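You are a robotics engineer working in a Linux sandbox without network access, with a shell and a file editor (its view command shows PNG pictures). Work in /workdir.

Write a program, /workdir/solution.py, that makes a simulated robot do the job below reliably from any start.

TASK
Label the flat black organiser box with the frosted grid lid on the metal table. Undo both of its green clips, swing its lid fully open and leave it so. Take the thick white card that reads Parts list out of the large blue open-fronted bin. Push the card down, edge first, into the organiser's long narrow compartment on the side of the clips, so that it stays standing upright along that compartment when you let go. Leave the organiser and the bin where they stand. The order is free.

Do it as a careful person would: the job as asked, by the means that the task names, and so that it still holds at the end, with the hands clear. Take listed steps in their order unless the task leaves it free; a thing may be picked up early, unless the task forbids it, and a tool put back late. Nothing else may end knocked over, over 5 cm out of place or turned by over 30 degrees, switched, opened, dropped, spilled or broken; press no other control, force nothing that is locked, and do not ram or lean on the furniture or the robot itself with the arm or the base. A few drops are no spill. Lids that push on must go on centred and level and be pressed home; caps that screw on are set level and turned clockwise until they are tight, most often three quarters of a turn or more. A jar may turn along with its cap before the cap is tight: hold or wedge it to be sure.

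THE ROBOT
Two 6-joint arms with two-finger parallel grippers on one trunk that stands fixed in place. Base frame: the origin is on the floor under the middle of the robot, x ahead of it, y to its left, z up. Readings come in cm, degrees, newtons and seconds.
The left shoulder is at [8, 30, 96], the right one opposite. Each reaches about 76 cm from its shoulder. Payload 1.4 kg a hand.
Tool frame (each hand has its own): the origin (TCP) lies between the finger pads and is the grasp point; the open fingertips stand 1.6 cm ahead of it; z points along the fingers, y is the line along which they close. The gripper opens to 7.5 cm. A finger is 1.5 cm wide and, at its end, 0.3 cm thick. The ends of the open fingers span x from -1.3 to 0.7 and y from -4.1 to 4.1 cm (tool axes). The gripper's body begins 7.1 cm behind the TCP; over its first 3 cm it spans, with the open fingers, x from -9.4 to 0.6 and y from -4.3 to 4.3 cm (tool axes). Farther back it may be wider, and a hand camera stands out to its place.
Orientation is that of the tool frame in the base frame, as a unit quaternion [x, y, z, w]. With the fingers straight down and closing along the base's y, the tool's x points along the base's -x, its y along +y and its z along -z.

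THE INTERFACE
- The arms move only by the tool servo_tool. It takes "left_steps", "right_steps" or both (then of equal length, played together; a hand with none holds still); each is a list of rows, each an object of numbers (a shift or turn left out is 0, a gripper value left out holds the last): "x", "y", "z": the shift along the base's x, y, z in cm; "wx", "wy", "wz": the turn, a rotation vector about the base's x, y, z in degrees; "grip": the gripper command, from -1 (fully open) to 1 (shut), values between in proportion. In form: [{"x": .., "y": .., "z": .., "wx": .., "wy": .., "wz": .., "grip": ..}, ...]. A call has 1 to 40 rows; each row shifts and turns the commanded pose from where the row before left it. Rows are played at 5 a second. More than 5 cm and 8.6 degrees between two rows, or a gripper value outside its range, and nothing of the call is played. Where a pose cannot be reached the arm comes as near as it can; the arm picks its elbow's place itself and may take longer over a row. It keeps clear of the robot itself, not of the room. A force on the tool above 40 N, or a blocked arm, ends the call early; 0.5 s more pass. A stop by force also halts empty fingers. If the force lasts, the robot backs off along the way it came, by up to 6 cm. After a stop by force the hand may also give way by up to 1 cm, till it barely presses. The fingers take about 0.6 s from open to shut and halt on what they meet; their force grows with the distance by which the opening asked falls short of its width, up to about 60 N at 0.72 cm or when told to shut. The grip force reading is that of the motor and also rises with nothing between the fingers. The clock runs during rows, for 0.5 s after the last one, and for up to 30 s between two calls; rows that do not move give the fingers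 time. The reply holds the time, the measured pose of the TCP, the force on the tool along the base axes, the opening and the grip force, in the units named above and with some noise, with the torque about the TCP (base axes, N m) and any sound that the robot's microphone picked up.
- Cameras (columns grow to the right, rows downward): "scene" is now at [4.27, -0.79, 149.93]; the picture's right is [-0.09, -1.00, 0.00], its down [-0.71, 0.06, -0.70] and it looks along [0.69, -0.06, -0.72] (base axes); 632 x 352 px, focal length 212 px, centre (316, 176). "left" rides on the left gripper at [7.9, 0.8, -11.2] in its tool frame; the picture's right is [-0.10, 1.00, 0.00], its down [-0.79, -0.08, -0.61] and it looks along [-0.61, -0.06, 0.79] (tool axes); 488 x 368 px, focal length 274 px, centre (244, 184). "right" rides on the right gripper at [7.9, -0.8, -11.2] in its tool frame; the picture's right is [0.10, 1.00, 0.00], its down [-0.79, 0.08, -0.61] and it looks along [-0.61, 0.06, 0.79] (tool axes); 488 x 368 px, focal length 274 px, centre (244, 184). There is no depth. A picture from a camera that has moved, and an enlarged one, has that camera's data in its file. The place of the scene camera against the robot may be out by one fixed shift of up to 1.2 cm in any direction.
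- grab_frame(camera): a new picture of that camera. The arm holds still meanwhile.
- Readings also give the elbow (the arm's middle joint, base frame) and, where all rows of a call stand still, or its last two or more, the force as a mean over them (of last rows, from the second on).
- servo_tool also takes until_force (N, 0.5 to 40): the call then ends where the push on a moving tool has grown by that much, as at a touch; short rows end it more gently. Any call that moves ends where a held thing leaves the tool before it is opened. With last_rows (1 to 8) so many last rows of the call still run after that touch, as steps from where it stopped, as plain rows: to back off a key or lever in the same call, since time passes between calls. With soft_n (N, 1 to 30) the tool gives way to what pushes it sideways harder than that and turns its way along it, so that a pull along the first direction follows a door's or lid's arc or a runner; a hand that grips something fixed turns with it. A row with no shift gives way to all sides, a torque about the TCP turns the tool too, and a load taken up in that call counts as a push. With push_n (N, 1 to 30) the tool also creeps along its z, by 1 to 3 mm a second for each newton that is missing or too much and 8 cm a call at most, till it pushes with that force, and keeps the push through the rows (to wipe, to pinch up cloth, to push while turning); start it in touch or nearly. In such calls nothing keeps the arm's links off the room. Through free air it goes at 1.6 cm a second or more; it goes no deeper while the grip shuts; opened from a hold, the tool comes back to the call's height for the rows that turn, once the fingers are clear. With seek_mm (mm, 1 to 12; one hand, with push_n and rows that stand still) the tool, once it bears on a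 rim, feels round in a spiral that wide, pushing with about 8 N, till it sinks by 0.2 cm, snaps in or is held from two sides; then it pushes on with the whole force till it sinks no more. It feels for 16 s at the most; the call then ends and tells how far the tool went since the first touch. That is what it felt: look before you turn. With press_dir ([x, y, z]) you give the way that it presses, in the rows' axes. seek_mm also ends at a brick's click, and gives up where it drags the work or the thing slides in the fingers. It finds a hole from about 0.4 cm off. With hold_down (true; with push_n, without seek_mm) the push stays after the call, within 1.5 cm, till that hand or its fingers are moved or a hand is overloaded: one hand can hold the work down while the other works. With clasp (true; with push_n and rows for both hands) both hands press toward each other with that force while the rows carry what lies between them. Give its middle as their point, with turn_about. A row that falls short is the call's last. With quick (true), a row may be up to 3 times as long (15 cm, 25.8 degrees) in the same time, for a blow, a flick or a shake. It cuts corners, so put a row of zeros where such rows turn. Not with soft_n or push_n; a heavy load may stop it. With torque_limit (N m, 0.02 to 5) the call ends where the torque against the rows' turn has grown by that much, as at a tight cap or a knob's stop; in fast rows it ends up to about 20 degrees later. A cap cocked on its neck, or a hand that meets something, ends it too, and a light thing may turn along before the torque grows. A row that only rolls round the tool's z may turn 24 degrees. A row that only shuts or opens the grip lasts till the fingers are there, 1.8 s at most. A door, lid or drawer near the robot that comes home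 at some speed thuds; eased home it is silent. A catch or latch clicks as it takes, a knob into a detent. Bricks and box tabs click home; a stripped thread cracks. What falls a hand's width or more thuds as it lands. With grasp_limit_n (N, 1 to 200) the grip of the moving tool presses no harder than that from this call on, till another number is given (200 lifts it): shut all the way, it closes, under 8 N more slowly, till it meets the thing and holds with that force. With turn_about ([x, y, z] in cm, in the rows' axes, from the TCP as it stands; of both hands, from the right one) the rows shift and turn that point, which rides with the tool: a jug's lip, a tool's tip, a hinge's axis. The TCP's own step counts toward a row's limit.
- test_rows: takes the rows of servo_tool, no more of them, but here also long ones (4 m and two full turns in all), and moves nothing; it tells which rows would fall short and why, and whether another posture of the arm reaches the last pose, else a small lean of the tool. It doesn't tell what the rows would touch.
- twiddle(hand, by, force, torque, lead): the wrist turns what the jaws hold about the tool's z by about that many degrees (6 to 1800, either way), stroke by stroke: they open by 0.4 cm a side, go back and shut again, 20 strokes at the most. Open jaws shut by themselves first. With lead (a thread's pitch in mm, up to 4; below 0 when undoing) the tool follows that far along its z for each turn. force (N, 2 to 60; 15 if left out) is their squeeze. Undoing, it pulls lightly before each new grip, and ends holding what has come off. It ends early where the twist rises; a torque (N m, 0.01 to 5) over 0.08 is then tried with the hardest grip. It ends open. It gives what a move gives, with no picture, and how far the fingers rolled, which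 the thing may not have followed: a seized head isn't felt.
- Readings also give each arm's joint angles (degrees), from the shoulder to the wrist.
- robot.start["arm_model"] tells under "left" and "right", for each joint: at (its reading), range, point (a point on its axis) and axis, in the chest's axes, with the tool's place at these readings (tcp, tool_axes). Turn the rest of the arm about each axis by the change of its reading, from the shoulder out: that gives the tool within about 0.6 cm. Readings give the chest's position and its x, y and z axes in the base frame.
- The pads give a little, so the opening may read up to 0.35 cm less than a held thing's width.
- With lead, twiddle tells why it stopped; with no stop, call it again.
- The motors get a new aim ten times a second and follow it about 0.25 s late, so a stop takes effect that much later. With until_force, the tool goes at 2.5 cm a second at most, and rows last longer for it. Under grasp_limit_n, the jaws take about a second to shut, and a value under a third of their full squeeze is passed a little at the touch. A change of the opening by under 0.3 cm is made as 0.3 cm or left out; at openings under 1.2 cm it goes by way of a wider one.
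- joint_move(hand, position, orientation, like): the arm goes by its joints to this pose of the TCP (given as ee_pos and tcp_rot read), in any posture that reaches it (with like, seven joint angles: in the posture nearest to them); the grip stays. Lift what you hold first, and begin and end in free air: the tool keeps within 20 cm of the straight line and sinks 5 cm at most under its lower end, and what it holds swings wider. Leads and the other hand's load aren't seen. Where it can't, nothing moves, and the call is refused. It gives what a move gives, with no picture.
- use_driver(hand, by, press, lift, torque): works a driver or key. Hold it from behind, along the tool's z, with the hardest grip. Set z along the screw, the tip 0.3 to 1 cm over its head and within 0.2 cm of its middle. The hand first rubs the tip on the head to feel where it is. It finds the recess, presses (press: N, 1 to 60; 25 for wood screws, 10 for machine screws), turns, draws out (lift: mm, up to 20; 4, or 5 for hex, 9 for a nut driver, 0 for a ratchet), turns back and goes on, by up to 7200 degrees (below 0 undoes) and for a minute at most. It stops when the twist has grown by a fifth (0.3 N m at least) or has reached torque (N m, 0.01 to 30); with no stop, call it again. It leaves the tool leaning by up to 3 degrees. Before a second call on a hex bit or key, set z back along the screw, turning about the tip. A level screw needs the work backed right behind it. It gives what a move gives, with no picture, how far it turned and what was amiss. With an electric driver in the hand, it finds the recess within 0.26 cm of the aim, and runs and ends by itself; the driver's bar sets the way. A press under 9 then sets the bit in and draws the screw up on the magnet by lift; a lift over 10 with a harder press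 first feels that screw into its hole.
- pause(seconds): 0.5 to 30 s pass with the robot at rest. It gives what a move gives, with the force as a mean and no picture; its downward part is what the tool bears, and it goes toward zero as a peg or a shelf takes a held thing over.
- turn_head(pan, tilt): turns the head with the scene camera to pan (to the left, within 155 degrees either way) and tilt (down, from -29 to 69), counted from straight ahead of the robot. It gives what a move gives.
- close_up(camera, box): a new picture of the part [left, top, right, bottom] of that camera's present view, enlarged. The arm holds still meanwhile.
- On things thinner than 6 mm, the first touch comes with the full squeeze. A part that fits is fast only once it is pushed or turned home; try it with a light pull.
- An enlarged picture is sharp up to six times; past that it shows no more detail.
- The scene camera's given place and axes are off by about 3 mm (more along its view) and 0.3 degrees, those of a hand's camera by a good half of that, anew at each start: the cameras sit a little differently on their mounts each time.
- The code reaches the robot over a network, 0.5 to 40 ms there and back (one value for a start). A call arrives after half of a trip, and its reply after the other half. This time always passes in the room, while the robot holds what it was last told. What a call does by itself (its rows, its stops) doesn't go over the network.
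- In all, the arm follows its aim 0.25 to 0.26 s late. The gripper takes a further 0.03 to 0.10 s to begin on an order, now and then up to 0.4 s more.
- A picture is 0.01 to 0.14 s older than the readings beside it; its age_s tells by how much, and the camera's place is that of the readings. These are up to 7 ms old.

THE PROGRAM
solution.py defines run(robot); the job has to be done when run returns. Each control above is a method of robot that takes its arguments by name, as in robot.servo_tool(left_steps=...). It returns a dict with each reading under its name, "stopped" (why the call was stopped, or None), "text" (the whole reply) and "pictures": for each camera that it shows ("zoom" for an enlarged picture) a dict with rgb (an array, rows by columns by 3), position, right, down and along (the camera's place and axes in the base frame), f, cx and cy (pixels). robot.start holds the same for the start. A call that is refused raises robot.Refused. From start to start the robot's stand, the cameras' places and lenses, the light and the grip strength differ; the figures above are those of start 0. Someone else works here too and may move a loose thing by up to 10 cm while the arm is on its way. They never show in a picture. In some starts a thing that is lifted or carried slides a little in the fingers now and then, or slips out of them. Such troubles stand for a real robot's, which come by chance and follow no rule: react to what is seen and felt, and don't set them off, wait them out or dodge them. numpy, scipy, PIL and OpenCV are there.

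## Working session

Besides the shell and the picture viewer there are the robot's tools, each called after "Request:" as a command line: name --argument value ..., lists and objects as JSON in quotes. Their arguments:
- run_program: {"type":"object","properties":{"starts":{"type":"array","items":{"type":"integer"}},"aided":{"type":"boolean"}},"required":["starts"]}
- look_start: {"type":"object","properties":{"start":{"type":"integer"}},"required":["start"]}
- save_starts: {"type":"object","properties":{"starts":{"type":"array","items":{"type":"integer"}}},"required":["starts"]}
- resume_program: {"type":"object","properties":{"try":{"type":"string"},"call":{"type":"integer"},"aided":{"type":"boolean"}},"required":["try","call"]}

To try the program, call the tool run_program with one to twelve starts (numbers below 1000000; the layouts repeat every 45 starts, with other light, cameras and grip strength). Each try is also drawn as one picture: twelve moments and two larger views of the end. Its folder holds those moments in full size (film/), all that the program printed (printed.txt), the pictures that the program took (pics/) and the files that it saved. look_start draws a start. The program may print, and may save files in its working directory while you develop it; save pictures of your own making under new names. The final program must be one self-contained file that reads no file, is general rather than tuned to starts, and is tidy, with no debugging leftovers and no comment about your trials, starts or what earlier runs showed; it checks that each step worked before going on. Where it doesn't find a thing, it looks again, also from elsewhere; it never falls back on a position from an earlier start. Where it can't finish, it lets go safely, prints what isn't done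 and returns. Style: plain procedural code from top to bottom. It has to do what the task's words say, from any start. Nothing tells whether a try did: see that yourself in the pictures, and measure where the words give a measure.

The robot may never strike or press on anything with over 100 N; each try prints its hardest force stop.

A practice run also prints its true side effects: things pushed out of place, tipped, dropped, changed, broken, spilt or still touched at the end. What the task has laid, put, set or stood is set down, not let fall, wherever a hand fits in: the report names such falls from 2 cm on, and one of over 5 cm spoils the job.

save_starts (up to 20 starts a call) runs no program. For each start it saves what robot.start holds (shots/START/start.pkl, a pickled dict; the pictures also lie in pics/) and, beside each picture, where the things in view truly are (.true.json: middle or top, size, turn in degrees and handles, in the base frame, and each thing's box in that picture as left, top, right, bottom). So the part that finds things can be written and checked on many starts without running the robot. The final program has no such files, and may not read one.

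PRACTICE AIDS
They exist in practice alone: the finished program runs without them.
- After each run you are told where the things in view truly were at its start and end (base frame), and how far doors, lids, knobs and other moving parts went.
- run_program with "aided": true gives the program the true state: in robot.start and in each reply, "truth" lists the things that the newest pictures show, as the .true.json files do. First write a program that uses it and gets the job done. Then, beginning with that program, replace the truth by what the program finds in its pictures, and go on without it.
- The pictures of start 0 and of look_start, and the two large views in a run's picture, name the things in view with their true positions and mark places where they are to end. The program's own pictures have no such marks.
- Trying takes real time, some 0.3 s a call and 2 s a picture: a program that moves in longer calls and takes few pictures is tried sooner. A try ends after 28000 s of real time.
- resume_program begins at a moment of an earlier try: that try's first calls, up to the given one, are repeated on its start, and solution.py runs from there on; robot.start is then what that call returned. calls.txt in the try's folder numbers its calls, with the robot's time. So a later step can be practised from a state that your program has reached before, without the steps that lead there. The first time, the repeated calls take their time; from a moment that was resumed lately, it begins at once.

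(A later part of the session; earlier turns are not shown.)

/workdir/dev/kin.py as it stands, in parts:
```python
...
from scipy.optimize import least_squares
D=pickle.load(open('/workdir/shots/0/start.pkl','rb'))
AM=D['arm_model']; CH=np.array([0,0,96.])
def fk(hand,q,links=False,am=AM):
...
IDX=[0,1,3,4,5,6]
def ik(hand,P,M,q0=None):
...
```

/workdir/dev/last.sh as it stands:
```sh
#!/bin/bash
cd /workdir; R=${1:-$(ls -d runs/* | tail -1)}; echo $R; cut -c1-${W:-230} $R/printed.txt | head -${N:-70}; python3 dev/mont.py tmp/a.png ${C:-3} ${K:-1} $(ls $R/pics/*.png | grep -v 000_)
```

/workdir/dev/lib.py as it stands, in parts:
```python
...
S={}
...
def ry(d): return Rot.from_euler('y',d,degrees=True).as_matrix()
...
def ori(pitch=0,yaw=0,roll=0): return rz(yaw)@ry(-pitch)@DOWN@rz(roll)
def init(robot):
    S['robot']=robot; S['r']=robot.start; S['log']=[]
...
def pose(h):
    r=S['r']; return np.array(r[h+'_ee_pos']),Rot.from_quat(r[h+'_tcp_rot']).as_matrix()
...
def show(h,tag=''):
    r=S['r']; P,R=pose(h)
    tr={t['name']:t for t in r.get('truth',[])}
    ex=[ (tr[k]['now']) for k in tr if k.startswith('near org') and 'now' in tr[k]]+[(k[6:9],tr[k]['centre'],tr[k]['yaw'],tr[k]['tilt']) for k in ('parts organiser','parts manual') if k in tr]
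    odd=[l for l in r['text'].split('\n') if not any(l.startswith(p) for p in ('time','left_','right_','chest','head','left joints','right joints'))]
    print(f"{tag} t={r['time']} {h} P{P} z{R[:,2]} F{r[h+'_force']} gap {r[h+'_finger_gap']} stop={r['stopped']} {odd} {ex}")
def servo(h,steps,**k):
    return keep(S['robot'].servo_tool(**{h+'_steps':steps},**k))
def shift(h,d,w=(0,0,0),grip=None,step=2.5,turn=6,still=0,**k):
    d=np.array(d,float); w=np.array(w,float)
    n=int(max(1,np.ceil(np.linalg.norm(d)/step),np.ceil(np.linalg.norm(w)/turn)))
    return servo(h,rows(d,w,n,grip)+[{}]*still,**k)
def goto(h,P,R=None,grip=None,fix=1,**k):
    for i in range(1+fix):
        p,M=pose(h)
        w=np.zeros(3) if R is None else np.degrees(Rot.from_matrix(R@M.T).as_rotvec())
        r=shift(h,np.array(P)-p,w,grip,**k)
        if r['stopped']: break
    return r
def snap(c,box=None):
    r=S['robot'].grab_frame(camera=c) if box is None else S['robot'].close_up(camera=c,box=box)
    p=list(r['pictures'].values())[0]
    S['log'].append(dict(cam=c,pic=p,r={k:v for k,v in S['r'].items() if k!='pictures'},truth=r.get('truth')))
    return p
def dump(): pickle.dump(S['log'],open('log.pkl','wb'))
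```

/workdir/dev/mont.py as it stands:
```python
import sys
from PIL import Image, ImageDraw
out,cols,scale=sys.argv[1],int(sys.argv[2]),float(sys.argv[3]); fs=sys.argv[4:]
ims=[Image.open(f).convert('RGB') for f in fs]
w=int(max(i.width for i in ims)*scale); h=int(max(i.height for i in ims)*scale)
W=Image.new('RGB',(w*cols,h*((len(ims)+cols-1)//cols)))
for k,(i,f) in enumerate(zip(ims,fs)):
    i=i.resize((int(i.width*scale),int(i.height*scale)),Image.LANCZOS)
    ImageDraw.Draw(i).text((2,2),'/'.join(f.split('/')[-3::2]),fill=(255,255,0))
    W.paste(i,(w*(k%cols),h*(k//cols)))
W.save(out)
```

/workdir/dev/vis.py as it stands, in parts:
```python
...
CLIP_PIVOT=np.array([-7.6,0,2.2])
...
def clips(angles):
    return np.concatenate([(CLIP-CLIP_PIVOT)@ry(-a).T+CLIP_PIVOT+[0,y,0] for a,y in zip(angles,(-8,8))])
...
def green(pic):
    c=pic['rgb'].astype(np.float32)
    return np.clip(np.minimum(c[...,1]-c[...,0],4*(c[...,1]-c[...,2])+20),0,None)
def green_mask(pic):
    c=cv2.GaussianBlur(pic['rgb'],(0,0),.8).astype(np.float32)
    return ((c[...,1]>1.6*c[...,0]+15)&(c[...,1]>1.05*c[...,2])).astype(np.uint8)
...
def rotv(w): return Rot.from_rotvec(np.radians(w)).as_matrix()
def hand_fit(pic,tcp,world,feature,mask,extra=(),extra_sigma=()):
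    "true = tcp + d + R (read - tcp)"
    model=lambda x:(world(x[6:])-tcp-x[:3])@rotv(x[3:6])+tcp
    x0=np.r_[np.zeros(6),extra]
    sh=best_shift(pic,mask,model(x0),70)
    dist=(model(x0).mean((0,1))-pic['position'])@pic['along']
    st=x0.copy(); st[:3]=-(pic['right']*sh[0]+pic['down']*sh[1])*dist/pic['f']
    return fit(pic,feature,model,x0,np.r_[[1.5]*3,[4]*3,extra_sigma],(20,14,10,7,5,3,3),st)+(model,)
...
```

Request:
run_program --starts '[0]' --aided true

```text
start 0: the program ran to its end; ended at 45 s after 27 calls; force stops 0; side effects: none; picture: runs/013_start0/film.png
truly, at the start (base frame, cm): near organiser front clip middle [40.7, -13.0, 89.3], turned to 0.0 degrees (shut 0.0, open 75.0); near organiser rear clip middle [40.7, 3.0, 89.3], turned to 0.0 degrees (shut 0.0, open 75.0); near organiser lid middle [48.6, -5.0, 90.4], turned to -0.0 degrees (shut 0.0, open 105.0); parts manual middle [51.0, 18.9, 93.6], turned -90.0 degrees; stacking bin middle [51.0, 27.0, 91.2], turned -90.0 degrees; parts organiser middle [49.0, -5.0, 87.5], turned 0.0 degrees; front pull cord middle [68.7, -12.5, 86.1]; lid pull block middle [73.5, -11.2, 86.8], turned -90.0 degrees; waffle iron lid middle [79.5, -29.6, 92.5], turned to -0.0 degrees (shut 0.0, open 100.0); waffle iron middle [79.9, -29.6, 87.7], turned -90.0 degrees; rear pull cord middle [75.5, -11.0, 86.2]; browning dial middle [80.5, -29.6, 95.4], turned to 0.0 degrees (shut 0.0, open 240.0); paper towel middle [82.8, -29.0, 85.0], its own corners [[65.8, -18.0, 85.0], [65.8, -40.0, 85.0], [99.8, -40.0, 85.0], [99.8, -18.0, 85.0]], 100% lying open; round flask middle [71.8, 44.5, 91.8], turned -90.0 degrees; control cabinet door middle [38.0, 42.1, 47.0], turned to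 0.0 degrees (shut 0.0, open 115.0)
truly, at the end (base frame, cm): near organiser front clip middle [40.7, -13.0, 89.3], turned to 0.0 degrees (shut 0.0, open 75.0); near organiser rear clip middle [40.7, 3.0, 89.3], turned to 0.0 degrees (shut 0.0, open 75.0); near organiser lid middle [48.6, -5.0, 90.4], turned to -0.0 degrees (shut 0.0, open 105.0); parts manual middle [51.0, 18.9, 93.6], turned -90.0 degrees; parts organiser middle [49.0, -5.0, 87.5], turned 0.0 degrees; stacking bin middle [51.0, 27.0, 91.2], turned -90.0 degrees; front pull cord middle [68.7, -12.5, 86.1]; lid pull block middle [73.5, -11.2, 86.8], turned -90.0 degrees; rear pull cord middle [75.5, -11.0, 86.2]; waffle iron lid middle [79.5, -29.6, 92.5], turned to -0.0 degrees (shut 0.0, open 100.0); browning dial middle [80.5, -29.6, 95.4], turned to 0.0 degrees (shut 0.0, open 240.0); waffle iron middle [79.9, -29.6, 87.7], turned -90.0 degrees; paper towel middle [85.4, -6.9, 85.1], its own corners [[66.0, 6.6, 85.2], [66.0, -20.4, 85.1], [104.9, -20.3, 85.0], [104.6, 6.6, 85.4]], 100% lying open; batter tub middle [80.8, 13.7, 89.5], turned -90.0 degrees; paper towel middle [82.8, -29.0, 85.0], its own corners [[65.8, -18.0, 85.0], [65.8, -40.0, 85.0], [99.8, -40.0, 85.0], [99.8, -18.0, 85.0]], 100% lying open; round flask middle [71.8, 44.5, 91.8], turned -90.0 degrees
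truly, parts that move: near organiser front clip turns from 0 (shut) to 75 (open) degrees: 0 at the start, 0 to 0 on the way, 0 at the end; near organiser rear clip turns from 0 (shut) to 75 (open) degrees: 0 at the start, 0 to 0 on the way, 0 at the end; near organiser lid turns from 0 (shut) to 105 (open) degrees: -0 at the start, -0 to -0 on the way, -0 at the end; waffle iron lid turns from 0 (shut) to 100 (open) degrees: -0 at the start, -0 to -0 on the way, -0 at the end; browning dial turns from 0 (shut) to 240 (open) degrees: 0 at the start, 0 to 0 on the way, 0 at the end; control cabinet door turns from 0 (shut) to 115 (open) degrees: 0 at the start, 0 to 0 on the way, 0 at the end
), ('man', [51.0, 18.9, 93.6], -90.0, 0)]
 t=25.2 right P[45.62 -9.94 92.46] z[ 0.19  0.07 -0.98] F[2.0, 1.1, 7.4] gap 0.0 stop=None [] [0.0, 0.0, -0.0, ('org', [49.0, -5.0, 87.5], 0.0, 0), ('man', [51.0, 18.9, 93.6], -90.0, 0)]
 t=26.9 right P[45.59 -9.7  92.49] z[ 0.19 -0.04 -0.98] F[-5.0, -3.4, 2.9] gap 0.0 stop=None [] [0.0, 0.0, -0.0, ('org', [49.0, -5.0, 87.5], 0.0, 0), ('man', [51.0, 18.9, 93.6], -90.0, 0)]
 t=28.4 right P[45.63 -9.89 92.48] z[ 0.2   0.01 -0.98] F[3.2, 1.0, 7.2] gap 0.0 stop=None [] [0.0, 0.0, -0.0, ('org', [49.0, -5.0, 87.5], 0.0, 0), ('man', [51.0, 18.9, 93.6], -90.0, 0)]
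 t=29.9 right P[45.71 -9.87 92.46] z[ 0.14  0.01 -0.99] F[-5.5, -3.3, 2.3] gap 0.0 stop=None [] [0.0, 0.0, -0.0, ('org', [49.0, -5.0, 87.5], 0.0, 0), ('man', [51.0, 18.9, 93.6], -90.0, 0)]
 t=31.6 right P[45.5  -9.8  92.48] z[ 0.25  0.03 -0.97] F[3.8, 0.7, 6.8] gap 0.0 stop=None [] [0.0, 0.0, -0.0, ('org', [49.0, -5.0, 87.5], 0.0, 0), ('man', [51.0, 18.9, 93.6], -90.0, 0)]
 t=33.2 right P[45.61 -9.89 92.46] z[ 0.2   0.01 -0.98] F[-4.6, -2.5, 3.7] gap 0.0 stop=None [] [0.0, 0.0, -0.0, ('org', [49.0, -5.0, 87.5], 0.0, 0), ('man', [51.0, 18.9, 93.6], -90.0, 0)]
 t=34.7 right P[45.58 -9.84 92.46] z[ 0.2   0.04 -0.98] F[-5.5, -2.5, 4.0] gap 0.0 stop=None [] [0.0, 0.0, -0.0, ('org', [49.0, -5.0, 87.5], 0.0, 0), ('man', [51.0, 18.9, 93.6], -90.0, 0)]
 t=36.4 right P[45.64 -9.86 92.45] z[ 0.2  -0.   -0.98] F[-4.6, -3.4, 3.6] gap 0.0 stop=None [] [0.0, 0.0, -0.0, ('org', [49.0, -5.0, 87.5], 0.0, 0), ('man', [51.0, 18.9, 93.6], -90.0, 0)]
 t=37.9 right P[45.61 -9.8  92.46] z[ 0.19  0.02 -0.98] F[-5.5, -2.9, 4.5] gap 0.0 stop=None [] [0.0, 0.0, -0.0, ('org', [49.0, -5.0, 87.5], 0.0, 0), ('man', [51.0, 18.9, 93.6], -90.0, 0)]
 t=39.6 right P[45.64 -9.81 95.94] z[ 0.18  0.01 -0.98] F[-5.6, -2.9, -1.6] gap 0.0 stop=None [] [0.0, 0.0, -0.0, ('org', [49.0, -5.0, 87.5], 0.0, 0), ('man', [51.0, 18.9, 93.6], -90.0, 0)]
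 t=41.5 right P[ 40.72 -14.67  95.24] z[ 0.17  0.   -0.99] F[4.4, 3.3, 0.7] gap 0.0 stop=None [] [0.0, 0.0, -0.0, ('org', [49.0, -5.0, 87.5], 0.0, 0), ('man', [51.0, 18.9, 93.6], -90.0, 0)]
 t=43.3 right P[ 45.7  -14.63  95.8 ] z[ 0.18  0.   -0.98] F[-5.6, -2.1, -2.2] gap 0.0 stop=None [] [0.0, 0.0, -0.0, ('org', [49.0, -5.0, 87.5], 0.0, 0), ('man', [51.0, 18.9, 93.6], -90.0, 0)]
 t=45.0 right P[45.82 -9.66 96.04] z[ 0.18  0.02 -0.98] F[-5.4, -3.2, -2.4] gap 0.0 stop=None [] [0.0, 0.0, -0.0, ('org', [49.0, -5.0, 87.5], 0.0, 0), ('man', [51.0, 18.9, 93.6], -90.0, 0)]
```

```bash
cd /workdir; cat > dev/k3.py <<'EOF'
import sys; sys.path.insert(0,'dev')
from kin import *
import glob
np.set_printoptions(precision=2,suppress=True,linewidth=170)
data=pickle.load(open(sorted(glob.glob('runs/*/data.pkl'))[-1],'rb')); h='right'
def jac(q):
    P,M=fk(h,q); J=[]
    for i in IDX:
        e=np.array(q,float); e[i]+=.01; p,m=fk(h,e)
        J.append(np.r_[(p-P)/100,Rot.from_matrix(m@M.T).as_rotvec()]/np.radians(.01))
    return np.array(J).T
X=[];Y=[]
for cP,cR,q,F,T,(P,M) in data:
    qc,e=ik(h,cP,cR,q); qm,e=ik(h,P,M,q)
    tau=-jac(q).T@np.r_[F,T]
    X.append(np.radians(qc-qm)[IDX]); Y.append(tau); print(np.degrees(X[-1]),tau,np.array(F))
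X=np.array(X);Y=np.array(Y)
for i in range(6):
    c=np.polyfit(X[:,i],Y[:,i],1); print(i,c,np.std(Y[:,i]-np.polyval(c,X[:,i])))
EOF
python3 dev/k3.py
```

```text
[-0.13 -0.71 -0.71  0.48  0.03 -0.06] [ 0.02 -0.83 -0.97 -0.29 -0.01  0.02] [-1.25 -0.12 -2.61]
[ 0.23  0.47 -0.62  0.42  0.36  0.4 ] [ 0.16 -1.3  -2.28 -1.95 -0.06  0.22] [-6.93 -4.06 -3.2 ]
[ 0.14 -0.78  0.34 -0.44  0.36  0.15] [ 0.11  0.63  1.53  1.34 -0.01 -0.05] [5.24 2.28 1.18]
[ 0.12 -0.29  0.74 -0.95  0.32  0.16] [ 0.2   1.19  1.66  1.08  0.02 -0.06] [4.31 1.64 2.5 ]
[ 0.09  0.66  1.29 -1.68  0.33  0.26] [ 0.23  3.07  3.18  1.5   0.01 -0.1 ] [5.98 2.45 6.88]
[ 0.08  1.49  1.34 -1.96  0.29  0.16] [ 0.07  4.24  3.89  1.47  0.1  -0.13] [5.8  2.77 9.79]
[-0.19  2.32 -0.14 -2.61  0.22 -0.14] [-0.26  1.24 -1.28 -2.33  0.13  0.13] [-8.69 -3.66  3.74]
[ 0.1   1.33  1.61 -2.16  0.35  0.29] [ 0.1   3.85  3.39  1.16  0.07 -0.02] [4.81 2.03 8.95]
[ 0.57  1.38  1.63 -0.34  0.27  0.6 ] [ 0.5   3.67  3.47  1.35 -0.04 -0.02] [5.43 1.37 8.39]
[ 0.11  1.96  0.6  -1.32  0.23  0.09] [ 0.07  1.33 -0.85 -1.8   0.05  0.11] [-6.85 -3.6   3.62]
[ 0.92  1.72  1.03 -3.09 -1.14  0.95] [ 1.18  1.34 -1.   -2.03 -0.39  0.26] [-6.41 -6.3   3.71]
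[-0.17  1.21  1.96 -2.43 -0.84  0.01] [ 0.04  3.69  3.3   1.19  0.   -0.13] [4.69 2.37 8.51]
[-0.82  1.17  1.89 -1.1   1.27 -0.69] [-0.91  3.28  3.3   1.43  0.41 -0.23] [4.42 4.59 7.44]
[ 0.4   1.91  0.66 -1.34  1.05  0.31] [ 0.2   1.05 -1.07 -1.88  0.    0.18] [-6.84 -4.06  3.03]
[-0.    1.15  2.02 -2.69 -0.53  0.02] [ 0.19  3.22  2.68  0.77  0.   -0.09] [3.12 1.18 7.58]
[ 0.09  2.02  0.56 -1.1   0.6   0.33] [ 0.24  0.94 -0.95 -1.73  0.03  0.13] [-6.12 -3.71  2.74]
[-0.14  1.67  1.16 -1.78 -0.71  0.15] [-0.08  3.41  3.05  1.08  0.06 -0.15] [4.14 2.46 7.92]
[-0.14  2.28  0.07 -0.61 -0.8   0.04] [-0.05  0.82 -1.08 -1.84 -0.05  0.12] [-6.85 -3.28  2.48]
[ 0.29  1.57  1.35 -2.19  0.94  0.28] [ 0.26  3.56  3.12  0.99  0.02 -0.02] [3.8  1.15 8.33]
[-0.05  2.35 -0.03 -0.76 -0.44  0.12] [-0.09  1.3  -0.38 -1.3   0.02  0.11] [-4.82 -2.26  3.55]
[ 0.05  2.31  0.02 -0.84 -0.05 -0.18] [ 0.03  1.21 -0.57 -1.48 -0.02  0.07] [-5.25 -2.67  3.49]
[ 0.04  1.97  0.58 -1.15 -0.03  0.76] [ 0.22  1.6  -0.3  -1.38 -0.1   0.2 ] [-5.   -3.19  4.17]
[ 0.1   2.    0.53 -1.2   0.15 -0.25] [ 0.23  1.85  0.21 -0.96  0.    0.01] [-3.68 -2.27  4.56]
[ 0.08  1.01 -1.27  0.77  0.05 -0.17] [ 0.07 -0.95 -2.1  -1.89  0.    0.09] [-7.02 -3.6  -2.33]
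[-0.18 -0.58 -0.3   0.38 -0.28 -0.21] [-0.19  0.51  1.5   1.14  0.13 -0.16] [4.1  2.5  1.35]
[-0.35  0.37 -0.45  0.44 -0.64 -0.32] [-0.31 -0.9  -1.87 -1.47  0.06  0.04] [-6.05 -1.5  -2.29]
[ 0.05  0.02  0.66 -0.21  0.23  0.24] [-0.04 -1.2  -2.22 -1.92  0.04  0.18] [-7.08 -3.61 -2.89]
0 [59.56  0.03] 0.11052145161106877
1 [37.42  0.78] 1.5392642714526383
2 [110.11  -0.53] 1.2959939423660531
3 [-15.92  -0.66] 1.4272438922268078
4 [6.23 0.01] 0.10350424256762297
5 [11.26  0.  ] 0.11100329772502682
```

```bash
cd /workdir; cat >> dev/k3.py <<'EOF'
print('----')
Js=[jac(d[2]) for d in data]; Fs=np.array([d[3] for d in data]); Ts=np.array([d[4] for d in data])
for name in ('pos only','first3','w.1','w.3','w1'):
  def pred(x):
    out=[]
    for J,dq in zip(Js,X):
        tau=-(x[:6]*dq+x[6:12])
        if name=='pos only': w=np.r_[np.linalg.lstsq(J[:3].T,tau,rcond=None)[0]]
        elif name=='first3': w=np.linalg.solve(J[:3,:3].T,tau[:3])
        else:
            lam=float(name[1:]); w=np.linalg.solve(J@J.T+np.diag([0,0,0,lam,lam,lam])**2*10,J@tau)[:3]
        out.append(w)
    return np.array(out)
  s=least_squares(lambda x:np.r_[(pred(x)-Fs).ravel(),x[6:]*.3,(x[:6]-[80,80,80,10,10,10])*.003],np.r_[80,80,80,10,10,10,np.zeros(6)])
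  print(name,s.x,np.sqrt(np.mean(s.fun**2)))
EOF
python3 dev/k3.py | sed -n '/----/,$p'
```

```text
----
pos only [ 32.82  51.95 228.45  50.18  13.67 484.61  -0.03  -5.45   8.09  -7.81   0.75   3.25] 2.2871488763258783
first3 [63.62 54.44 58.72 10.   10.   10.    0.03  0.4  -0.05  0.    0.    0.  ] 2.8454151870323208
w.1 [ 53.42  60.06  54.35  18.58 -21.9   26.29   0.59  -6.08  -4.45  -6.73   0.14  -0.28] 2.0732877662255835
w.3 [ 52.14  60.36 143.4   44.67  42.1   39.43   0.82  -6.27   1.76  -7.76   0.58  -1.  ] 2.1176821915887096
w1 [ 20.17  53.82 216.48  51.09  13.42 326.24  -0.25  -6.07   7.89  -8.54   0.64   2.43] 2.261473542968541
```

```bash
cd /workdir; cat >> dev/lib.py <<'EOF'
STIFF=np.array([80,80,80,80,10,10,10.])
def jacobian(h):
    m=S.get('model',S['robot'].start.get('arm_model') or MODEL)[h]; q=S['r'][h+'_joint angles']
    R,t=np.eye(3),np.zeros(3); ax,pt=[],[]
    for a,p,at,now in zip(np.array(m['axis']),np.array(m['point']),m['at'],q):
        ax.append(R@a); pt.append(R@p+t)
        Ri=Rot.from_rotvec(a*np.radians(now-at)).as_matrix(); t=t+R@(p-Ri@p); R=R@Ri
    tip=R@np.array(m['tcp'])+t+1.6*R@np.array(m['tool_axes'][2])
    tcp=R@np.array(m['tcp'])+t
    ax,pt=np.array(ax),np.array(pt)
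    return ax,pt,tcp,tip
def yield_for(h,F):
    ax,pt,tcp,tip=jacobian(h)
    dq=(np.cross(ax,tip-pt)/100)@np.array(F,float)/STIFF
    return dq@np.cross(ax,tcp-pt),np.degrees(dq@ax)
EOF
python3 - <<'EOF'
import pickle
d=pickle.load(open('/workdir/shots/0/start.pkl','rb'))
open('/workdir/dev/lib.py','a').write('MODEL='+repr(d['arm_model'])+'\n')
EOF
cat > dev/e3.py <<'EOF'
def run(robot):
    init(robot); h='right'; O=np.array([49,-5,85.])
    print('arm_model' in robot.start)
    for F in ([-5,0,0],[0,0,-5],[-3.5,0,-3.5]): print(F,yield_for(h,F))
    print(yield_for('left',[0,0,-15]))
    shift(h,[1.0,0,0]); show(h)
    servo(h,[{'grip':-.5}]); show(h,'open')
    servo(h,[{}]*5); show(h,'open')
    snap(h)
    dump()
EOF
cat dev/lib.py dev/vis.py dev/e3.py > solution.py
```

```text
(no output)
```

Request:
resume_program --try "012_start0" --call 32 --aided true

```text
start 0: the program ran to its end; ended at 31 s after 4 calls; force stops 0; side effects: organiser lid is still touched; picture: runs/014_start0/film.png
truly, at the start (base frame, cm): near organiser front clip middle [40.7, -13.0, 89.3], turned to 0.0 degrees (shut 0.0, open 75.0); near organiser rear clip middle [40.7, 3.0, 89.3], turned to 0.0 degrees (shut 0.0, open 75.0); near organiser lid middle [48.6, -5.0, 90.4], turned to -0.0 degrees (shut 0.0, open 105.0); parts manual middle [51.0, 18.9, 93.6], turned -90.0 degrees; stacking bin middle [51.0, 27.0, 91.2], turned -90.0 degrees; parts organiser middle [49.0, -5.0, 87.5], turned 0.0 degrees; front pull cord middle [68.7, -12.5, 86.1]; lid pull block middle [73.5, -11.2, 86.8], turned -90.0 degrees; waffle iron lid middle [79.5, -29.6, 92.5], turned to -0.0 degrees (shut 0.0, open 100.0); waffle iron middle [79.9, -29.6, 87.7],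 turned -90.0 degrees; rear pull cord middle [75.5, -11.0, 86.2]; browning dial middle [80.5, -29.6, 95.4], turned to 0.0 degrees (shut 0.0, open 240.0); paper towel middle [82.8, -29.0, 85.0], its own corners [[65.8, -18.0, 85.0], [65.8, -40.0, 85.0], [99.8, -40.0, 85.0], [99.8, -18.0, 85.0]], 100% lying open; round flask middle [71.8, 44.5, 91.8], turned -90.0 degrees; control cabinet door middle [38.0, 42.1, 47.0], turned to 0.0 degrees (shut 0.0, open 115.0)
truly, at the end (base frame, cm): near organiser front clip middle [39.9, -14.1, 88.9], turned to 20.5 degrees (shut 0.0, open 75.0); near organiser rear clip middle [41.8, 1.8, 89.3], turned to 0.0 degrees (shut 0.0, open 75.0); near organiser lid middle [49.1, -6.8, 90.4], turned to -0.0 degrees (shut 0.0, open 105.0); parts manual middle [51.0, 18.9, 93.6], turned -90.0 degrees; near organiser compartment top [45.8, -6.6, 85.4], turned -4.0 degrees; parts organiser middle [49.5, -6.9, 87.5], turned -4.0 degrees; front pull cord middle [68.7, -12.5, 86.1]; lid pull block middle [73.5, -11.2, 86.8], turned -90.0 degrees; stacking bin middle [51.0, 27.0, 91.2], turned -90.0 degrees; rear pull cord middle [75.5, -11.0, 86.2]; batter tub middle [80.8, 13.7, 89.5], turned -90.0 degrees; paper towel middle [85.4, -6.9, 85.1], its own corners [[66.0, 6.6, 85.2], [66.0, -20.4, 85.1], [104.9, -20.3, 85.0], [104.6, 6.6, 85.4]], 100% lying open; waffle iron lid middle [79.5, -29.6, 92.5], turned to -0.0 degrees (shut 0.0, open 100.0); waffle iron middle [79.9, -29.6, 87.7], turned -90.0 degrees; browning dial middle [80.5, -29.6, 95.4], turned to 0.0 degrees (shut 0.0, open 240.0); paper towel middle [82.8, -29.0, 85.0], its own corners [[65.8, -18.0, 85.0], [65.8, -40.0, 85.0], [99.8, -40.0, 85.0], [99.8, -18.0, 85.0]],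 100% lying open
truly, parts that move: near organiser front clip turns from 0 (shut) to 75 (open) degrees: 0 at the start, 0 to 20.8 on the way, 20.5 at the end; near organiser rear clip turns from 0 (shut) to 75 (open) degrees: 0 at the start, 0 to 0 on the way, 0 at the end; near organiser lid turns from 0 (shut) to 105 (open) degrees: -0 at the start, -0 to -0 on the way, -0 at the end; waffle iron lid turns from 0 (shut) to 100 (open) degrees: -0 at the start, -0 to -0 on the way, -0 at the end; browning dial turns from 0 (shut) to 240 (open) degrees: 0 at the start, 0 to 0 on the way, 0 at the end; control cabinet door turns from 0 (shut) to 115 (open) degrees: 0 at the start, 0 to 0 on the way, 0 at the end
True
[-5, 0, 0] (array([-2.26, -0.53, -1.8 ]), array([-2.41,  5.88,  1.84]))
[0, 0, -5] (array([-1.8 , -0.8 , -2.29]), array([-2.55,  5.54,  0.9 ]))
[-3.5, 0, -3.5] (array([-2.85, -0.93, -2.86]), array([-3.47,  8.  ,  1.92]))
(array([ -5.21,   4.2 , -10.28]), array([13.55, 16.74, -0.08]))
 t=28.9 right P[ 38.43 -13.94  91.81] z[ 0.71 -0.06 -0.7 ] F[-1.7, -1.7, 0.3] gap 3.98 stop=None [] [20.5, 0.0, -0.0, ('org', [49.5, -6.9, 87.5], -4.0, 0), ('man', [51.0, 18.9, 93.6], -90.0, 0)]
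open t=29.8 right P[ 38.22 -13.88  91.8 ] z[ 0.7  -0.05 -0.71] F[3.0, 1.6, -1.6] gap 5.58 stop=None [] [20.5, 0.0, -0.0, ('org', [49.5, -6.9, 87.5], -4.0, 0), ('man', [51.0, 18.9, 93.6], -90.0, 0)]
open t=31.3 right P[ 38.23 -13.9   91.8 ] z[ 0.7  -0.05 -0.71] F[0.8, 1.8, -2.1] gap 5.58 stop=None [] [20.5, 0.0, -0.0, ('org', [49.5, -6.9, 87.5], -4.0, 0), ('man', [51.0, 18.9, 93.6], -90.0, 0)]
```

```bash
cd /workdir; cat > dev/e2.py <<'EOF'
def press(h,N):
    d,w=yield_for(h,[0,0,-N])
    shift(h,[0,0,-1.3],step=.5); show(h,'touch')
    for i in range(3):
        shift(h,d/3,w/3,step=.7); show(h,'press')
    return d,w
def pull(h,O,cy):
    P0,R0=pose(h); g=np.array([-8.6,0,6.0])-CLIP_PIVOT
    gt=R0.T@(O+CLIP_PIVOT+[0,cy,0]+g-S['off']-P0); G0=P0+R0@gt
    cP,cR=P0.copy(),R0.copy(); f=1.5; last=0
    for i in range(20):
        P,R=pose(h); v=P+R@gt-G0+g
        th=np.degrees(np.arctan2(-v[0],v[2])-np.arctan2(-g[0],g[2]))
        print('theta',round(th,1),'r',round(np.hypot(v[0],v[2]),2),'f',f)
        if th>68: break
        f=min(f+1,7) if th-last<4 else max(f-1,1); last=th
        goal=min(th+8,75); t=ry(-th)@np.array([-g[2],0,g[0]]); t/=np.linalg.norm(t)
        d,w=yield_for(h,f*t)
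        Rg=ry(-.3*goal)@R0; Pg=G0-g+ry(-goal)@g-Rg@gt
        nP,nR=Pg+d,rotv(w)@Rg
        shift(h,nP-cP,np.degrees(Rot.from_matrix(nR@cR.T).as_rotvec()),step=.6); cP,cR=nP,nR; show(h,'pull')
    P,R=pose(h); shift(h,P-cP,np.degrees(Rot.from_matrix(R@cR.T).as_rotvec())); show(h,'relax')
def run(robot):
    init(robot); h='right'; O=np.array([49,-5,85.])
    goto(h,[35,-25,97],ori(20),fix=0); 
    goto('left',[30,15,101],ori(30,-20),fix=0,grip=1); 
    goto('left',O+[-3,3.5,12],ori(25,-35),fix=0); show('left')
    goto('left',O+[-3,3.5,8.2],ori(25,-35),fix=1); show('left')
    press('left',12)
    goto(h,[36.5,-13,94],ori(35)); show(h)
    pic=snap(h); x,q,n,model=hand_fit(pic,pose(h)[0],lambda e:clips((0,0))+O,green(pic),green_mask(pic)); print(x,q,n)
    R=rotv(x[3:6]).T@ori(35); z=ori(35)[:,2]; S['off']=x[:3]
    T=O+[-8.25,-8,5.85]-1.6*z
    goto(h,T-1.5*z-x[:3],R,grip=-.5,fix=1); show(h)
    goto(h,T-x[:3],R,fix=1,step=.5); show(h)
    servo(h,[{'grip':1}],grasp_limit_n=12); show(h,'grip')
    pull(h,O,-8)
    servo(h,[{'grip':-.5}]); show(h,'open')
    shift(h,[-2,0,4]); show(h)
    snap(h); show('left')
    dump()
EOF
cat dev/lib.py dev/vis.py dev/e2.py > solution.py
```

```text
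(no output)
```

Request:
run_program --starts '[0]' --aided true

```text
start 0: the program ran to its end; ended at 29 s after 26 calls; force stops 0; side effects: organiser lid is still touched; picture: runs/015_start0/film.png
truly, at the start (base frame, cm): near organiser front clip middle [40.7, -13.0, 89.3], turned to 0.0 degrees (shut 0.0, open 75.0); near organiser rear clip middle [40.7, 3.0, 89.3], turned to 0.0 degrees (shut 0.0, open 75.0); near organiser lid middle [48.6, -5.0, 90.4], turned to -0.0 degrees (shut 0.0, open 105.0); parts manual middle [51.0, 18.9, 93.6], turned -90.0 degrees; stacking bin middle [51.0, 27.0, 91.2], turned -90.0 degrees; parts organiser middle [49.0, -5.0, 87.5], turned 0.0 degrees; front pull cord middle [68.7, -12.5, 86.1]; lid pull block middle [73.5, -11.2, 86.8], turned -90.0 degrees; waffle iron lid middle [79.5, -29.6, 92.5], turned to -0.0 degrees (shut 0.0, open 100.0); waffle iron middle [79.9, -29.6, 87.7], turned -90.0 degrees; rear pull cord middle [75.5, -11.0, 86.2]; browning dial middle [80.5, -29.6, 95.4], turned to 0.0 degrees (shut 0.0, open 240.0); paper towel middle [82.8, -29.0, 85.0], its own corners [[65.8, -18.0, 85.0], [65.8, -40.0, 85.0], [99.8, -40.0, 85.0], [99.8, -18.0, 85.0]], 100% lying open; round flask middle [71.8, 44.5, 91.8], turned -90.0 degrees; control cabinet door middle [38.0, 42.1, 47.0], turned to 0.0 degrees (shut 0.0, open 115.0)
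truly, at the end (base frame, cm): near organiser front clip middle [39.2, -13.0, 87.1], turned to 72.9 degrees (shut 0.0, open 75.0); near organiser rear clip middle [40.7, 3.0, 89.3], turned to 0.0 degrees (shut 0.0, open 75.0); near organiser lid middle [48.6, -5.0, 90.4], turned to -0.0 degrees (shut 0.0, open 105.0); parts manual middle [51.0, 18.9, 93.6], turned -90.0 degrees; near organiser compartment top [45.3, -5.0, 85.4], turned 0.0 degrees; parts organiser middle [49.0, -5.0, 87.5], turned 0.0 degrees; front pull cord middle [68.7, -12.5, 86.1]; stacking bin middle [51.0, 27.0, 91.2], turned -90.0 degrees; lid pull block middle [73.5, -11.2, 86.8], turned -90.0 degrees; batter tub middle [80.8, 13.7, 89.5], turned -90.0 degrees; paper towel middle [85.4, -6.9, 85.1], its own corners [[66.0, 6.6, 85.2], [66.0, -20.4, 85.1], [104.9, -20.3, 85.0], [104.6, 6.6, 85.4]], 100% lying open; waffle iron lid middle [79.5, -29.6, 92.5], turned to -0.0 degrees (shut 0.0, open 100.0); waffle iron middle [79.9, -29.6, 87.7], turned -90.0 degrees; browning dial middle [80.5, -29.6, 95.4], turned to 0.0 degrees (shut 0.0, open 240.0)
truly, parts that move: near organiser front clip turns from 0 (shut) to 75 (open) degrees: 0 at the start, 0 to 72.9 on the way, 72.9 at the end; near organiser rear clip turns from 0 (shut) to 75 (open) degrees: 0 at the start, 0 to 0 on the way, 0 at the end; near organiser lid turns from 0 (shut) to 105 (open) degrees: -0 at the start, -0 to -0 on the way, -0 at the end; waffle iron lid turns from 0 (shut) to 100 (open) degrees: -0 at the start, -0 to -0 on the way, -0 at the end; browning dial turns from 0 (shut) to 240 (open) degrees: 0 at the start, 0 to 0 on the way, 0 at the end; control cabinet door turns from 0 (shut) to 115 (open) degrees: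 0 at the start, 0 to 0 on the way, 0 at the end
0.09  0.48 -0.6   2.48] 0.92 200
 t=16.9 right P[ 39.21 -12.92  93.59] z[ 0.56 -0.03 -0.82] F[-1.3, 0.2, 0.0] gap 5.6 stop=None [] [0.0, 0.0, -0.0, ('org', [49.0, -5.0, 87.5], 0.0, 0), ('man', [51.0, 18.9, 93.6], -90.0, 0)]
 t=19.0 right P[ 40.1  -12.91  92.23] z[ 0.57 -0.03 -0.82] F[-1.4, -2.2, 2.1] gap 5.6 stop=None [] [0.0, 0.0, -0.0, ('org', [49.0, -5.0, 87.5], 0.0, 0), ('man', [51.0, 18.9, 93.6], -90.0, 0)]
grip t=20.7 right P[ 40.09 -12.99  92.14] z[ 0.57 -0.04 -0.82] F[-2.2, -2.2, 1.2] gap 4.0 stop=None [] [0.1, 0.0, -0.0, ('org', [49.0, -5.0, 87.5], 0.0, 0), ('man', [51.0, 18.9, 93.6], -90.0, 0)]
theta 0.0 r 3.93 f 1.5
pull t=22.2 right P[ 39.82 -12.89  92.03] z[ 0.59 -0.03 -0.8 ] F[4.2, 0.1, 4.8] gap 4.0 stop=None [] [1.9, 0.0, -0.0, ('org', [49.0, -5.0, 87.5], 0.0, 0), ('man', [51.0, 18.9, 93.6], -90.0, 0)]
theta 3.7 r 3.91 f 2.5
pull t=23.1 right P[ 39.6  -12.84  91.94] z[ 0.62 -0.02 -0.79] F[3.1, -0.7, 4.1] gap 4.0 stop=None [] [3.7, 0.0, -0.0, ('org', [49.0, -5.0, 87.5], 0.0, 0), ('man', [51.0, 18.9, 93.6], -90.0, 0)]
theta 6.7 r 3.9 f 3.5
pull t=24.0 right P[ 39.42 -12.85  91.84] z[ 0.63 -0.02 -0.78] F[4.1, 0.7, 6.4] gap 4.0 stop=None [] [6.0, 0.0, -0.0, ('org', [49.0, -5.0, 87.5], 0.0, 0), ('man', [51.0, 18.9, 93.6], -90.0, 0)]
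theta 9.4 r 3.88 f 4.5
pull t=24.9 right P[ 37.76 -12.95  90.66] z[ 0.6  -0.02 -0.8 ] F[1.4, 1.3, 3.5] gap 4.0 stop=None [] [36.3, 0.0, -0.0, ('org', [49.0, -5.0, 87.5], 0.0, 0), ('man', [51.0, 18.9, 93.6], -90.0, 0)]
theta 39.9 r 4.04 f 5.5
pull t=26.1 right P[ 36.5  -12.93  88.39] z[ 0.71 -0.02 -0.71] F[9.1, 3.8, -0.2] gap 4.0 stop=None [] [72.1, 0.0, -0.0, ('org', [49.0, -5.0, 87.5], 0.0, 0), ('man', [51.0, 18.9, 93.6], -90.0, 0)]
theta 73.3 r 4.41 f 4.5
relax t=26.8 right P[ 36.64 -13.06  88.31] z[ 0.71 -0.02 -0.7 ] F[-1.4, 1.4, 2.7] gap 4.0 stop=None [] [72.8, 0.0, -0.0, ('org', [49.0, -5.0, 87.5], 0.0, 0), ('man', [51.0, 18.9, 93.6], -90.0, 0)]
open t=27.7 right P[ 36.55 -13.09  88.14] z[ 0.71 -0.02 -0.71] F[-3.6, -0.6, 0.0] gap 5.6 stop=None [] [72.9, 0.0, -0.0, ('org', [49.0, -5.0, 87.5], 0.0, 0), ('man', [51.0, 18.9, 93.6], -90.0, 0)]
 t=28.6 right P[ 34.32 -13.29  91.36] z[ 0.69 -0.02 -0.72] F[3.1, 0.7, -2.2] gap 5.6 stop=None [] [72.9, 0.0, -0.0, ('org', [49.0, -5.0, 87.5], 0.0, 0), ('man', [51.0, 18.9, 93.6], -90.0, 0)]
 t=28.6 left P[46.01 -1.5  91.87] z[ 0.33 -0.23 -0.92] F[-1.5, 2.9, 15.4] gap 0.0 stop=None [] [72.9, 0.0, -0.0, ('org', [49.0, -5.0, 87.5], 0.0, 0), ('man', [51.0, 18.9, 93.6], -90.0, 0)]
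```

```bash
cd /workdir; N=32 W=175 dev/last.sh
```

```text
runs/015_start0
 t=6.2 left P[45.71 -1.5  97.61] z[ 0.37 -0.26 -0.9 ] F[-9.5, 8.9, -5.2] gap 0.0 stop=None [] [0.0, 0.0, -0.0, ('org', [49.0, -5.0, 87.5], 0.0, 0), ('man', [51.0, 18.9, 93.6],
 t=7.8 left P[46.01 -1.48 92.83] z[ 0.34 -0.24 -0.91] F[4.5, -3.9, 2.6] gap 0.0 stop=None [] [0.0, 0.0, -0.0, ('org', [49.0, -5.0, 87.5], 0.0, 0), ('man', [51.0, 18.9, 93.6], 
touch t=8.9 left P[46.01 -1.57 92.06] z[ 0.34 -0.24 -0.91] F[3.9, -2.7, 4.7] gap 0.0 stop=None [] [0.0, 0.0, -0.0, ('org', [49.0, -5.0, 87.5], 0.0, 0), ('man', [51.0, 18.9, 93
press t=10.2 left P[46.03 -1.53 92.01] z[ 0.34 -0.24 -0.91] F[3.2, -2.8, 9.7] gap 0.0 stop=None [] [0.0, 0.0, -0.0, ('org', [49.0, -5.0, 87.5], 0.0, 0), ('man', [51.0, 18.9, 9
press t=11.6 left P[46.   -1.48 91.92] z[ 0.34 -0.24 -0.91] F[-1.8, 1.7, 10.5] gap 0.0 stop=None [] [0.0, 0.0, -0.0, ('org', [49.0, -5.0, 87.5], 0.0, 0), ('man', [51.0, 18.9, 
press t=12.9 left P[46.01 -1.45 91.86] z[ 0.33 -0.23 -0.92] F[-2.5, 3.1, 14.3] gap 0.0 stop=None [] [0.0, 0.0, -0.0, ('org', [49.0, -5.0, 87.5], 0.0, 0), ('man', [51.0, 18.9, 
 t=15.1 right P[ 36.59 -13.16  93.98] z[ 0.57 -0.   -0.82] F[-4.1, -1.6, -1.5] gap 7.51 stop=None [] [0.0, 0.0, -0.0, ('org', [49.0, -5.0, 87.5], 0.0, 0), ('man', [51.0, 18.9,
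[-0.15 -0.05 -0.09  0.48 -0.6   2.48] 0.92 200
 t=16.9 right P[ 39.21 -12.92  93.59] z[ 0.56 -0.03 -0.82] F[-1.3, 0.2, 0.0] gap 5.6 stop=None [] [0.0, 0.0, -0.0, ('org', [49.0, -5.0, 87.5], 0.0, 0), ('man', [51.0, 18.9, 93
 t=19.0 right P[ 40.1  -12.91  92.23] z[ 0.57 -0.03 -0.82] F[-1.4, -2.2, 2.1] gap 5.6 stop=None [] [0.0, 0.0, -0.0, ('org', [49.0, -5.0, 87.5], 0.0, 0), ('man', [51.0, 18.9, 9
grip t=20.7 right P[ 40.09 -12.99  92.14] z[ 0.57 -0.04 -0.82] F[-2.2, -2.2, 1.2] gap 4.0 stop=None [] [0.1, 0.0, -0.0, ('org', [49.0, -5.0, 87.5], 0.0, 0), ('man', [51.0, 18.
theta 0.0 r 3.93 f 1.5
pull t=22.2 right P[ 39.82 -12.89  92.03] z[ 0.59 -0.03 -0.8 ] F[4.2, 0.1, 4.8] gap 4.0 stop=None [] [1.9, 0.0, -0.0, ('org', [49.0, -5.0, 87.5], 0.0, 0), ('man', [51.0, 18.9,
theta 3.7 r 3.91 f 2.5
pull t=23.1 right P[ 39.6  -12.84  91.94] z[ 0.62 -0.02 -0.79] F[3.1, -0.7, 4.1] gap 4.0 stop=None [] [3.7, 0.0, -0.0, ('org', [49.0, -5.0, 87.5], 0.0, 0), ('man', [51.0, 18.9
theta 6.7 r 3.9 f 3.5
pull t=24.0 right P[ 39.42 -12.85  91.84] z[ 0.63 -0.02 -0.78] F[4.1, 0.7, 6.4] gap 4.0 stop=None [] [6.0, 0.0, -0.0, ('org', [49.0, -5.0, 87.5], 0.0, 0), ('man', [51.0, 18.9,
theta 9.4 r 3.88 f 4.5
pull t=24.9 right P[ 37.76 -12.95  90.66] z[ 0.6  -0.02 -0.8 ] F[1.4, 1.3, 3.5] gap 4.0 stop=None [] [36.3, 0.0, -0.0, ('org', [49.0, -5.0, 87.5], 0.0, 0), ('man', [51.0, 18.9
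theta 39.9 r 4.04 f 5.5
pull t=26.1 right P[ 36.5  -12.93  88.39] z[ 0.71 -0.02 -0.71] F[9.1, 3.8, -0.2] gap 4.0 stop=None [] [72.1, 0.0, -0.0, ('org', [49.0, -5.0, 87.5], 0.0, 0), ('man', [51.0, 18.
theta 73.3 r 4.41 f 4.5
relax t=26.8 right P[ 36.64 -13.06  88.31] z[ 0.71 -0.02 -0.7 ] F[-1.4, 1.4, 2.7] gap 4.0 stop=None [] [72.8, 0.0, -0.0, ('org', [49.0, -5.0, 87.5], 0.0, 0), ('man', [51.0, 18
open t=27.7 right P[ 36.55 -13.09  88.14] z[ 0.71 -0.02 -0.71] F[-3.6, -0.6, 0.0] gap 5.6 stop=None [] [72.9, 0.0, -0.0, ('org', [49.0, -5.0, 87.5], 0.0, 0), ('man', [51.0, 18
 t=28.6 right P[ 34.32 -13.29  91.36] z[ 0.69 -0.02 -0.72] F[3.1, 0.7, -2.2] gap 5.6 stop=None [] [72.9, 0.0, -0.0, ('org', [49.0, -5.0, 87.5], 0.0, 0), ('man', [51.0, 18.9, 9
 t=28.6 left P[46.01 -1.5  91.87] z[ 0.33 -0.23 -0.92] F[-1.5, 2.9, 15.4] gap 0.0 stop=None [] [72.9, 0.0, -0.0, ('org', [49.0, -5.0, 87.5], 0.0, 0), ('man', [51.0, 18.9, 93.6
```

```bash
cd /workdir; python3 - <<'EOF'
s=open('dev/e2.py').read()
s=s[:s.index('def run')].replace("f=min(f+1,7) if th-last<4 else max(f-1,1)","f=min(f+1,7) if th-last<4 else 2")
open('dev/parts.py','w').write(s)
EOF
cat > dev/e3.py <<'EOF'
def run(robot):
    init(robot); O=np.array([49,-5,85.])
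    d,w=yield_for('left',[0,0,-12]); shift('left',-d,-w); show('left','unpress')
    shift('left',[0,0,5]); goto('left',[34,12,97],ori(35),grip=-1,fix=0); show('left')
    goto('right',O+[-8,-6,12],ori(20,30),fix=0,grip=1); show('right')
    goto('right',O+[-3,-3.5,8.2],ori(20,35),fix=1); show('right')
    d,w=press('right',12)
    h='left'
    goto(h,[36.5,3,94],ori(35)); show(h)
    pic=snap(h); x,q,n,model=hand_fit(pic,pose(h)[0],lambda e:clips((73,0))+O,green(pic),green_mask(pic)); print(x,q,n)
    R=rotv(x[3:6]).T@ori(35); z=ori(35)[:,2]; S['off']=x[:3]
    T=O+[-8.25,8,5.85]-1.6*z
    goto(h,T-1.5*z-x[:3],R,grip=-.5,fix=1); show(h)
    goto(h,T-x[:3],R,fix=1,step=.5); show(h)
    servo(h,[{'grip':1}],grasp_limit_n=12); show(h,'grip')
    pull(h,O,8)
    servo(h,[{'grip':-.5}]); show(h,'open')
    shift(h,[-2,0,4]); show(h)
    goto(h,[30,18,97],ori(35),grip=-1,fix=0)
    h='right'
    shift(h,-d,-w); shift(h,[0,0,4]); goto(h,O+[-14,0,10],ori(40),grip=-1); show(h)
    pic=snap(h); x,q,n,model=hand_fit(pic,pose(h)[0],lambda e:clips(e)+O,green(pic),green_mask(pic),(73,73),(10,10)); print(x,q,n)
    snap('scene',[265,165,370,245])
    dump()
EOF
cat dev/lib.py dev/vis.py dev/parts.py dev/e3.py > solution.py
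```

```text
(no output)
```

Request:
resume_program --try "015_start0" --call 26 --aided true

```text
start 0: the program ran to its end; ended at 64 s after 34 calls; force stops 0; side effects: none; picture: runs/016_start0/film.png
truly, at the start (base frame, cm): near organiser front clip middle [40.7, -13.0, 89.3], turned to 0.0 degrees (shut 0.0, open 75.0); near organiser rear clip middle [40.7, 3.0, 89.3], turned to 0.0 degrees (shut 0.0, open 75.0); near organiser lid middle [48.6, -5.0, 90.4], turned to -0.0 degrees (shut 0.0, open 105.0); parts manual middle [51.0, 18.9, 93.6], turned -90.0 degrees; stacking bin middle [51.0, 27.0, 91.2], turned -90.0 degrees; parts organiser middle [49.0, -5.0, 87.5], turned 0.0 degrees; front pull cord middle [68.7, -12.5, 86.1]; lid pull block middle [73.5, -11.2, 86.8], turned -90.0 degrees; waffle iron lid middle [79.5, -29.6, 92.5], turned to -0.0 degrees (shut 0.0, open 100.0); waffle iron middle [79.9, -29.6, 87.7], turned -90.0 degrees; rear pull cord middle [75.5, -11.0, 86.2]; browning dial middle [80.5, -29.6, 95.4], turned to 0.0 degrees (shut 0.0, open 240.0); paper towel middle [82.8, -29.0, 85.0], its own corners [[65.8, -18.0, 85.0], [65.8, -40.0, 85.0], [99.8, -40.0, 85.0], [99.8, -18.0, 85.0]], 100% lying open; round flask middle [71.8, 44.5, 91.8], turned -90.0 degrees; control cabinet door middle [38.0, 42.1, 47.0], turned to 0.0 degrees (shut 0.0, open 115.0)
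truly, at the end (base frame, cm): near organiser front clip middle [39.2, -13.0, 87.1], turned to 73.4 degrees (shut 0.0, open 75.0); near organiser rear clip middle [39.2, 3.0, 87.4], turned to 65.9 degrees (shut 0.0, open 75.0); near organiser lid middle [48.6, -5.0, 90.4], turned to -0.0 degrees (shut 0.0, open 105.0); parts manual middle [51.0, 18.9, 93.6], turned -90.0 degrees; near organiser compartment top [45.3, -5.0, 85.4], turned 0.0 degrees; parts organiser middle [49.0, -5.0, 87.5], turned 0.0 degrees; stacking bin middle [51.0, 27.0, 91.2], turned -90.0 degrees; front pull cord middle [68.7, -12.5, 86.1]; lid pull block middle [73.5, -11.2, 86.8], turned -90.0 degrees; rear pull cord middle [75.5, -11.0, 86.2]
truly, parts that move: near organiser front clip turns from 0 (shut) to 75 (open) degrees: 0 at the start, 0 to 73.4 on the way, 73.4 at the end; near organiser rear clip turns from 0 (shut) to 75 (open) degrees: 0 at the start, 0 to 65.9 on the way, 65.9 at the end; near organiser lid turns from 0 (shut) to 105 (open) degrees: -0 at the start, -0 to -0 on the way, -0 at the end; waffle iron lid turns from 0 (shut) to 100 (open) degrees: -0 at the start, -0 to -0 on the way, -0 at the end; browning dial turns from 0 (shut) to 240 (open) degrees: 0 at the start, 0 to 0 on the way, 0 at the end; control cabinet door turns from 0 (shut) to 115 (open) degrees: 0 at the start, 0 to 0 on the way, 0 at the end
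 91.56] z[ 0.54  0.03 -0.84] F[-1.5, 0.6, 0.4] gap 5.6 stop=None [] [73.1, 0.0, -0.0, ('org', [49.0, -5.0, 87.5], 0.0, 0), ('man', [51.0, 18.9, 93.6], -90.0, 0)]
grip t=49.1 left P[40.37  3.78 91.47] z[ 0.53  0.03 -0.84] F[-2.3, 1.5, 0.4] gap 4.0 stop=None [] [73.1, 0.4, -0.0, ('org', [49.0, -5.0, 87.5], 0.0, 0), ('man', [51.0, 18.9, 93.6], -90.0, 0)]
theta 0.0 r 3.93 f 1.5
pull t=50.4 left P[40.01  3.62 91.34] z[ 0.57  0.02 -0.82] F[6.5, -1.7, 3.9] gap 4.0 stop=None [] [73.2, 2.3, -0.0, ('org', [49.0, -5.0, 87.5], 0.0, 0), ('man', [51.0, 18.9, 93.6], -90.0, 0)]
theta 5.0 r 3.92 f 2.5
pull t=51.1 left P[39.89  3.62 91.22] z[ 0.6   0.03 -0.8 ] F[5.1, -2.0, 3.1] gap 4.0 stop=None [] [73.2, 4.3, -0.0, ('org', [49.0, -5.0, 87.5], 0.0, 0), ('man', [51.0, 18.9, 93.6], -90.0, 0)]
theta 6.7 r 3.86 f 2
pull t=52.0 left P[39.73  3.61 91.12] z[ 0.61  0.02 -0.8 ] F[3.4, -1.3, 4.1] gap 4.0 stop=None [] [73.2, 5.7, -0.0, ('org', [49.0, -5.0, 87.5], 0.0, 0), ('man', [51.0, 18.9, 93.6], -90.0, 0)]
theta 9.3 r 3.84 f 3
pull t=53.0 left P[38.9   3.67 90.69] z[ 0.59  0.02 -0.8 ] F[2.5, -2.7, 3.3] gap 4.0 stop=None [] [73.2, 19.7, -0.0, ('org', [49.0, -5.0, 87.5], 0.0, 0), ('man', [51.0, 18.9, 93.6], -90.0, 0)]
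theta 23.4 r 3.9 f 4
pull t=53.9 left P[37.7   3.68 89.45] z[ 0.64  0.02 -0.77] F[2.7, -3.4, 2.0] gap 4.0 stop=None [] [73.2, 44.6, -0.0, ('org', [49.0, -5.0, 87.5], 0.0, 0), ('man', [51.0, 18.9, 93.6], -90.0, 0)]
theta 47.7 r 4.02 f 2
pull t=55.1 left P[37.08  3.64 87.92] z[ 0.74  0.03 -0.68] F[6.2, -5.5, 0.6] gap 4.0 stop=None [] [73.3, 65.4, -0.0, ('org', [49.0, -5.0, 87.5], 0.0, 0), ('man', [51.0, 18.9, 93.6], -90.0, 0)]
theta 69.3 r 4.1 f 2
relax t=55.8 left P[37.1   3.63 87.87] z[ 0.74  0.03 -0.67] F[-1.9, 2.4, 0.5] gap 4.0 stop=None [] [73.3, 65.8, -0.0, ('org', [49.0, -5.0, 87.5], 0.0, 0), ('man', [51.0, 18.9, 93.6], -90.0, 0)]
open t=56.7 left P[37.1   3.63 87.87] z[ 0.74  0.03 -0.67] F[-1.5, 2.1, 0.5] gap 5.6 stop=None [] [73.3, 65.8, -0.0, ('org', [49.0, -5.0, 87.5], 0.0, 0), ('man', [51.0, 18.9, 93.6], -90.0, 0)]
 t=57.6 left P[34.83  3.82 90.95] z[ 0.72  0.03 -0.69] F[0.3, 1.4, -3.9] gap 5.6 stop=None [] [73.3, 65.9, -0.0, ('org', [49.0, -5.0, 87.5], 0.0, 0), ('man', [51.0, 18.9, 93.6], -90.0, 0)]
 t=64.2 right P[34.96 -5.05 95.07] z[ 0.64 -0.   -0.77] F[4.6, 4.3, 2.2] gap 7.51 stop=None [] [73.4, 65.9, -0.0, ('org', [49.0, -5.0, 87.5], 0.0, 0), ('man', [51.0, 18.9, 93.6], -90.0, 0)]
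[-0.22  0.13 -0.45 -0.86 -0.22  1.08 73.91 67.15] 0.8015267175572519 131
```

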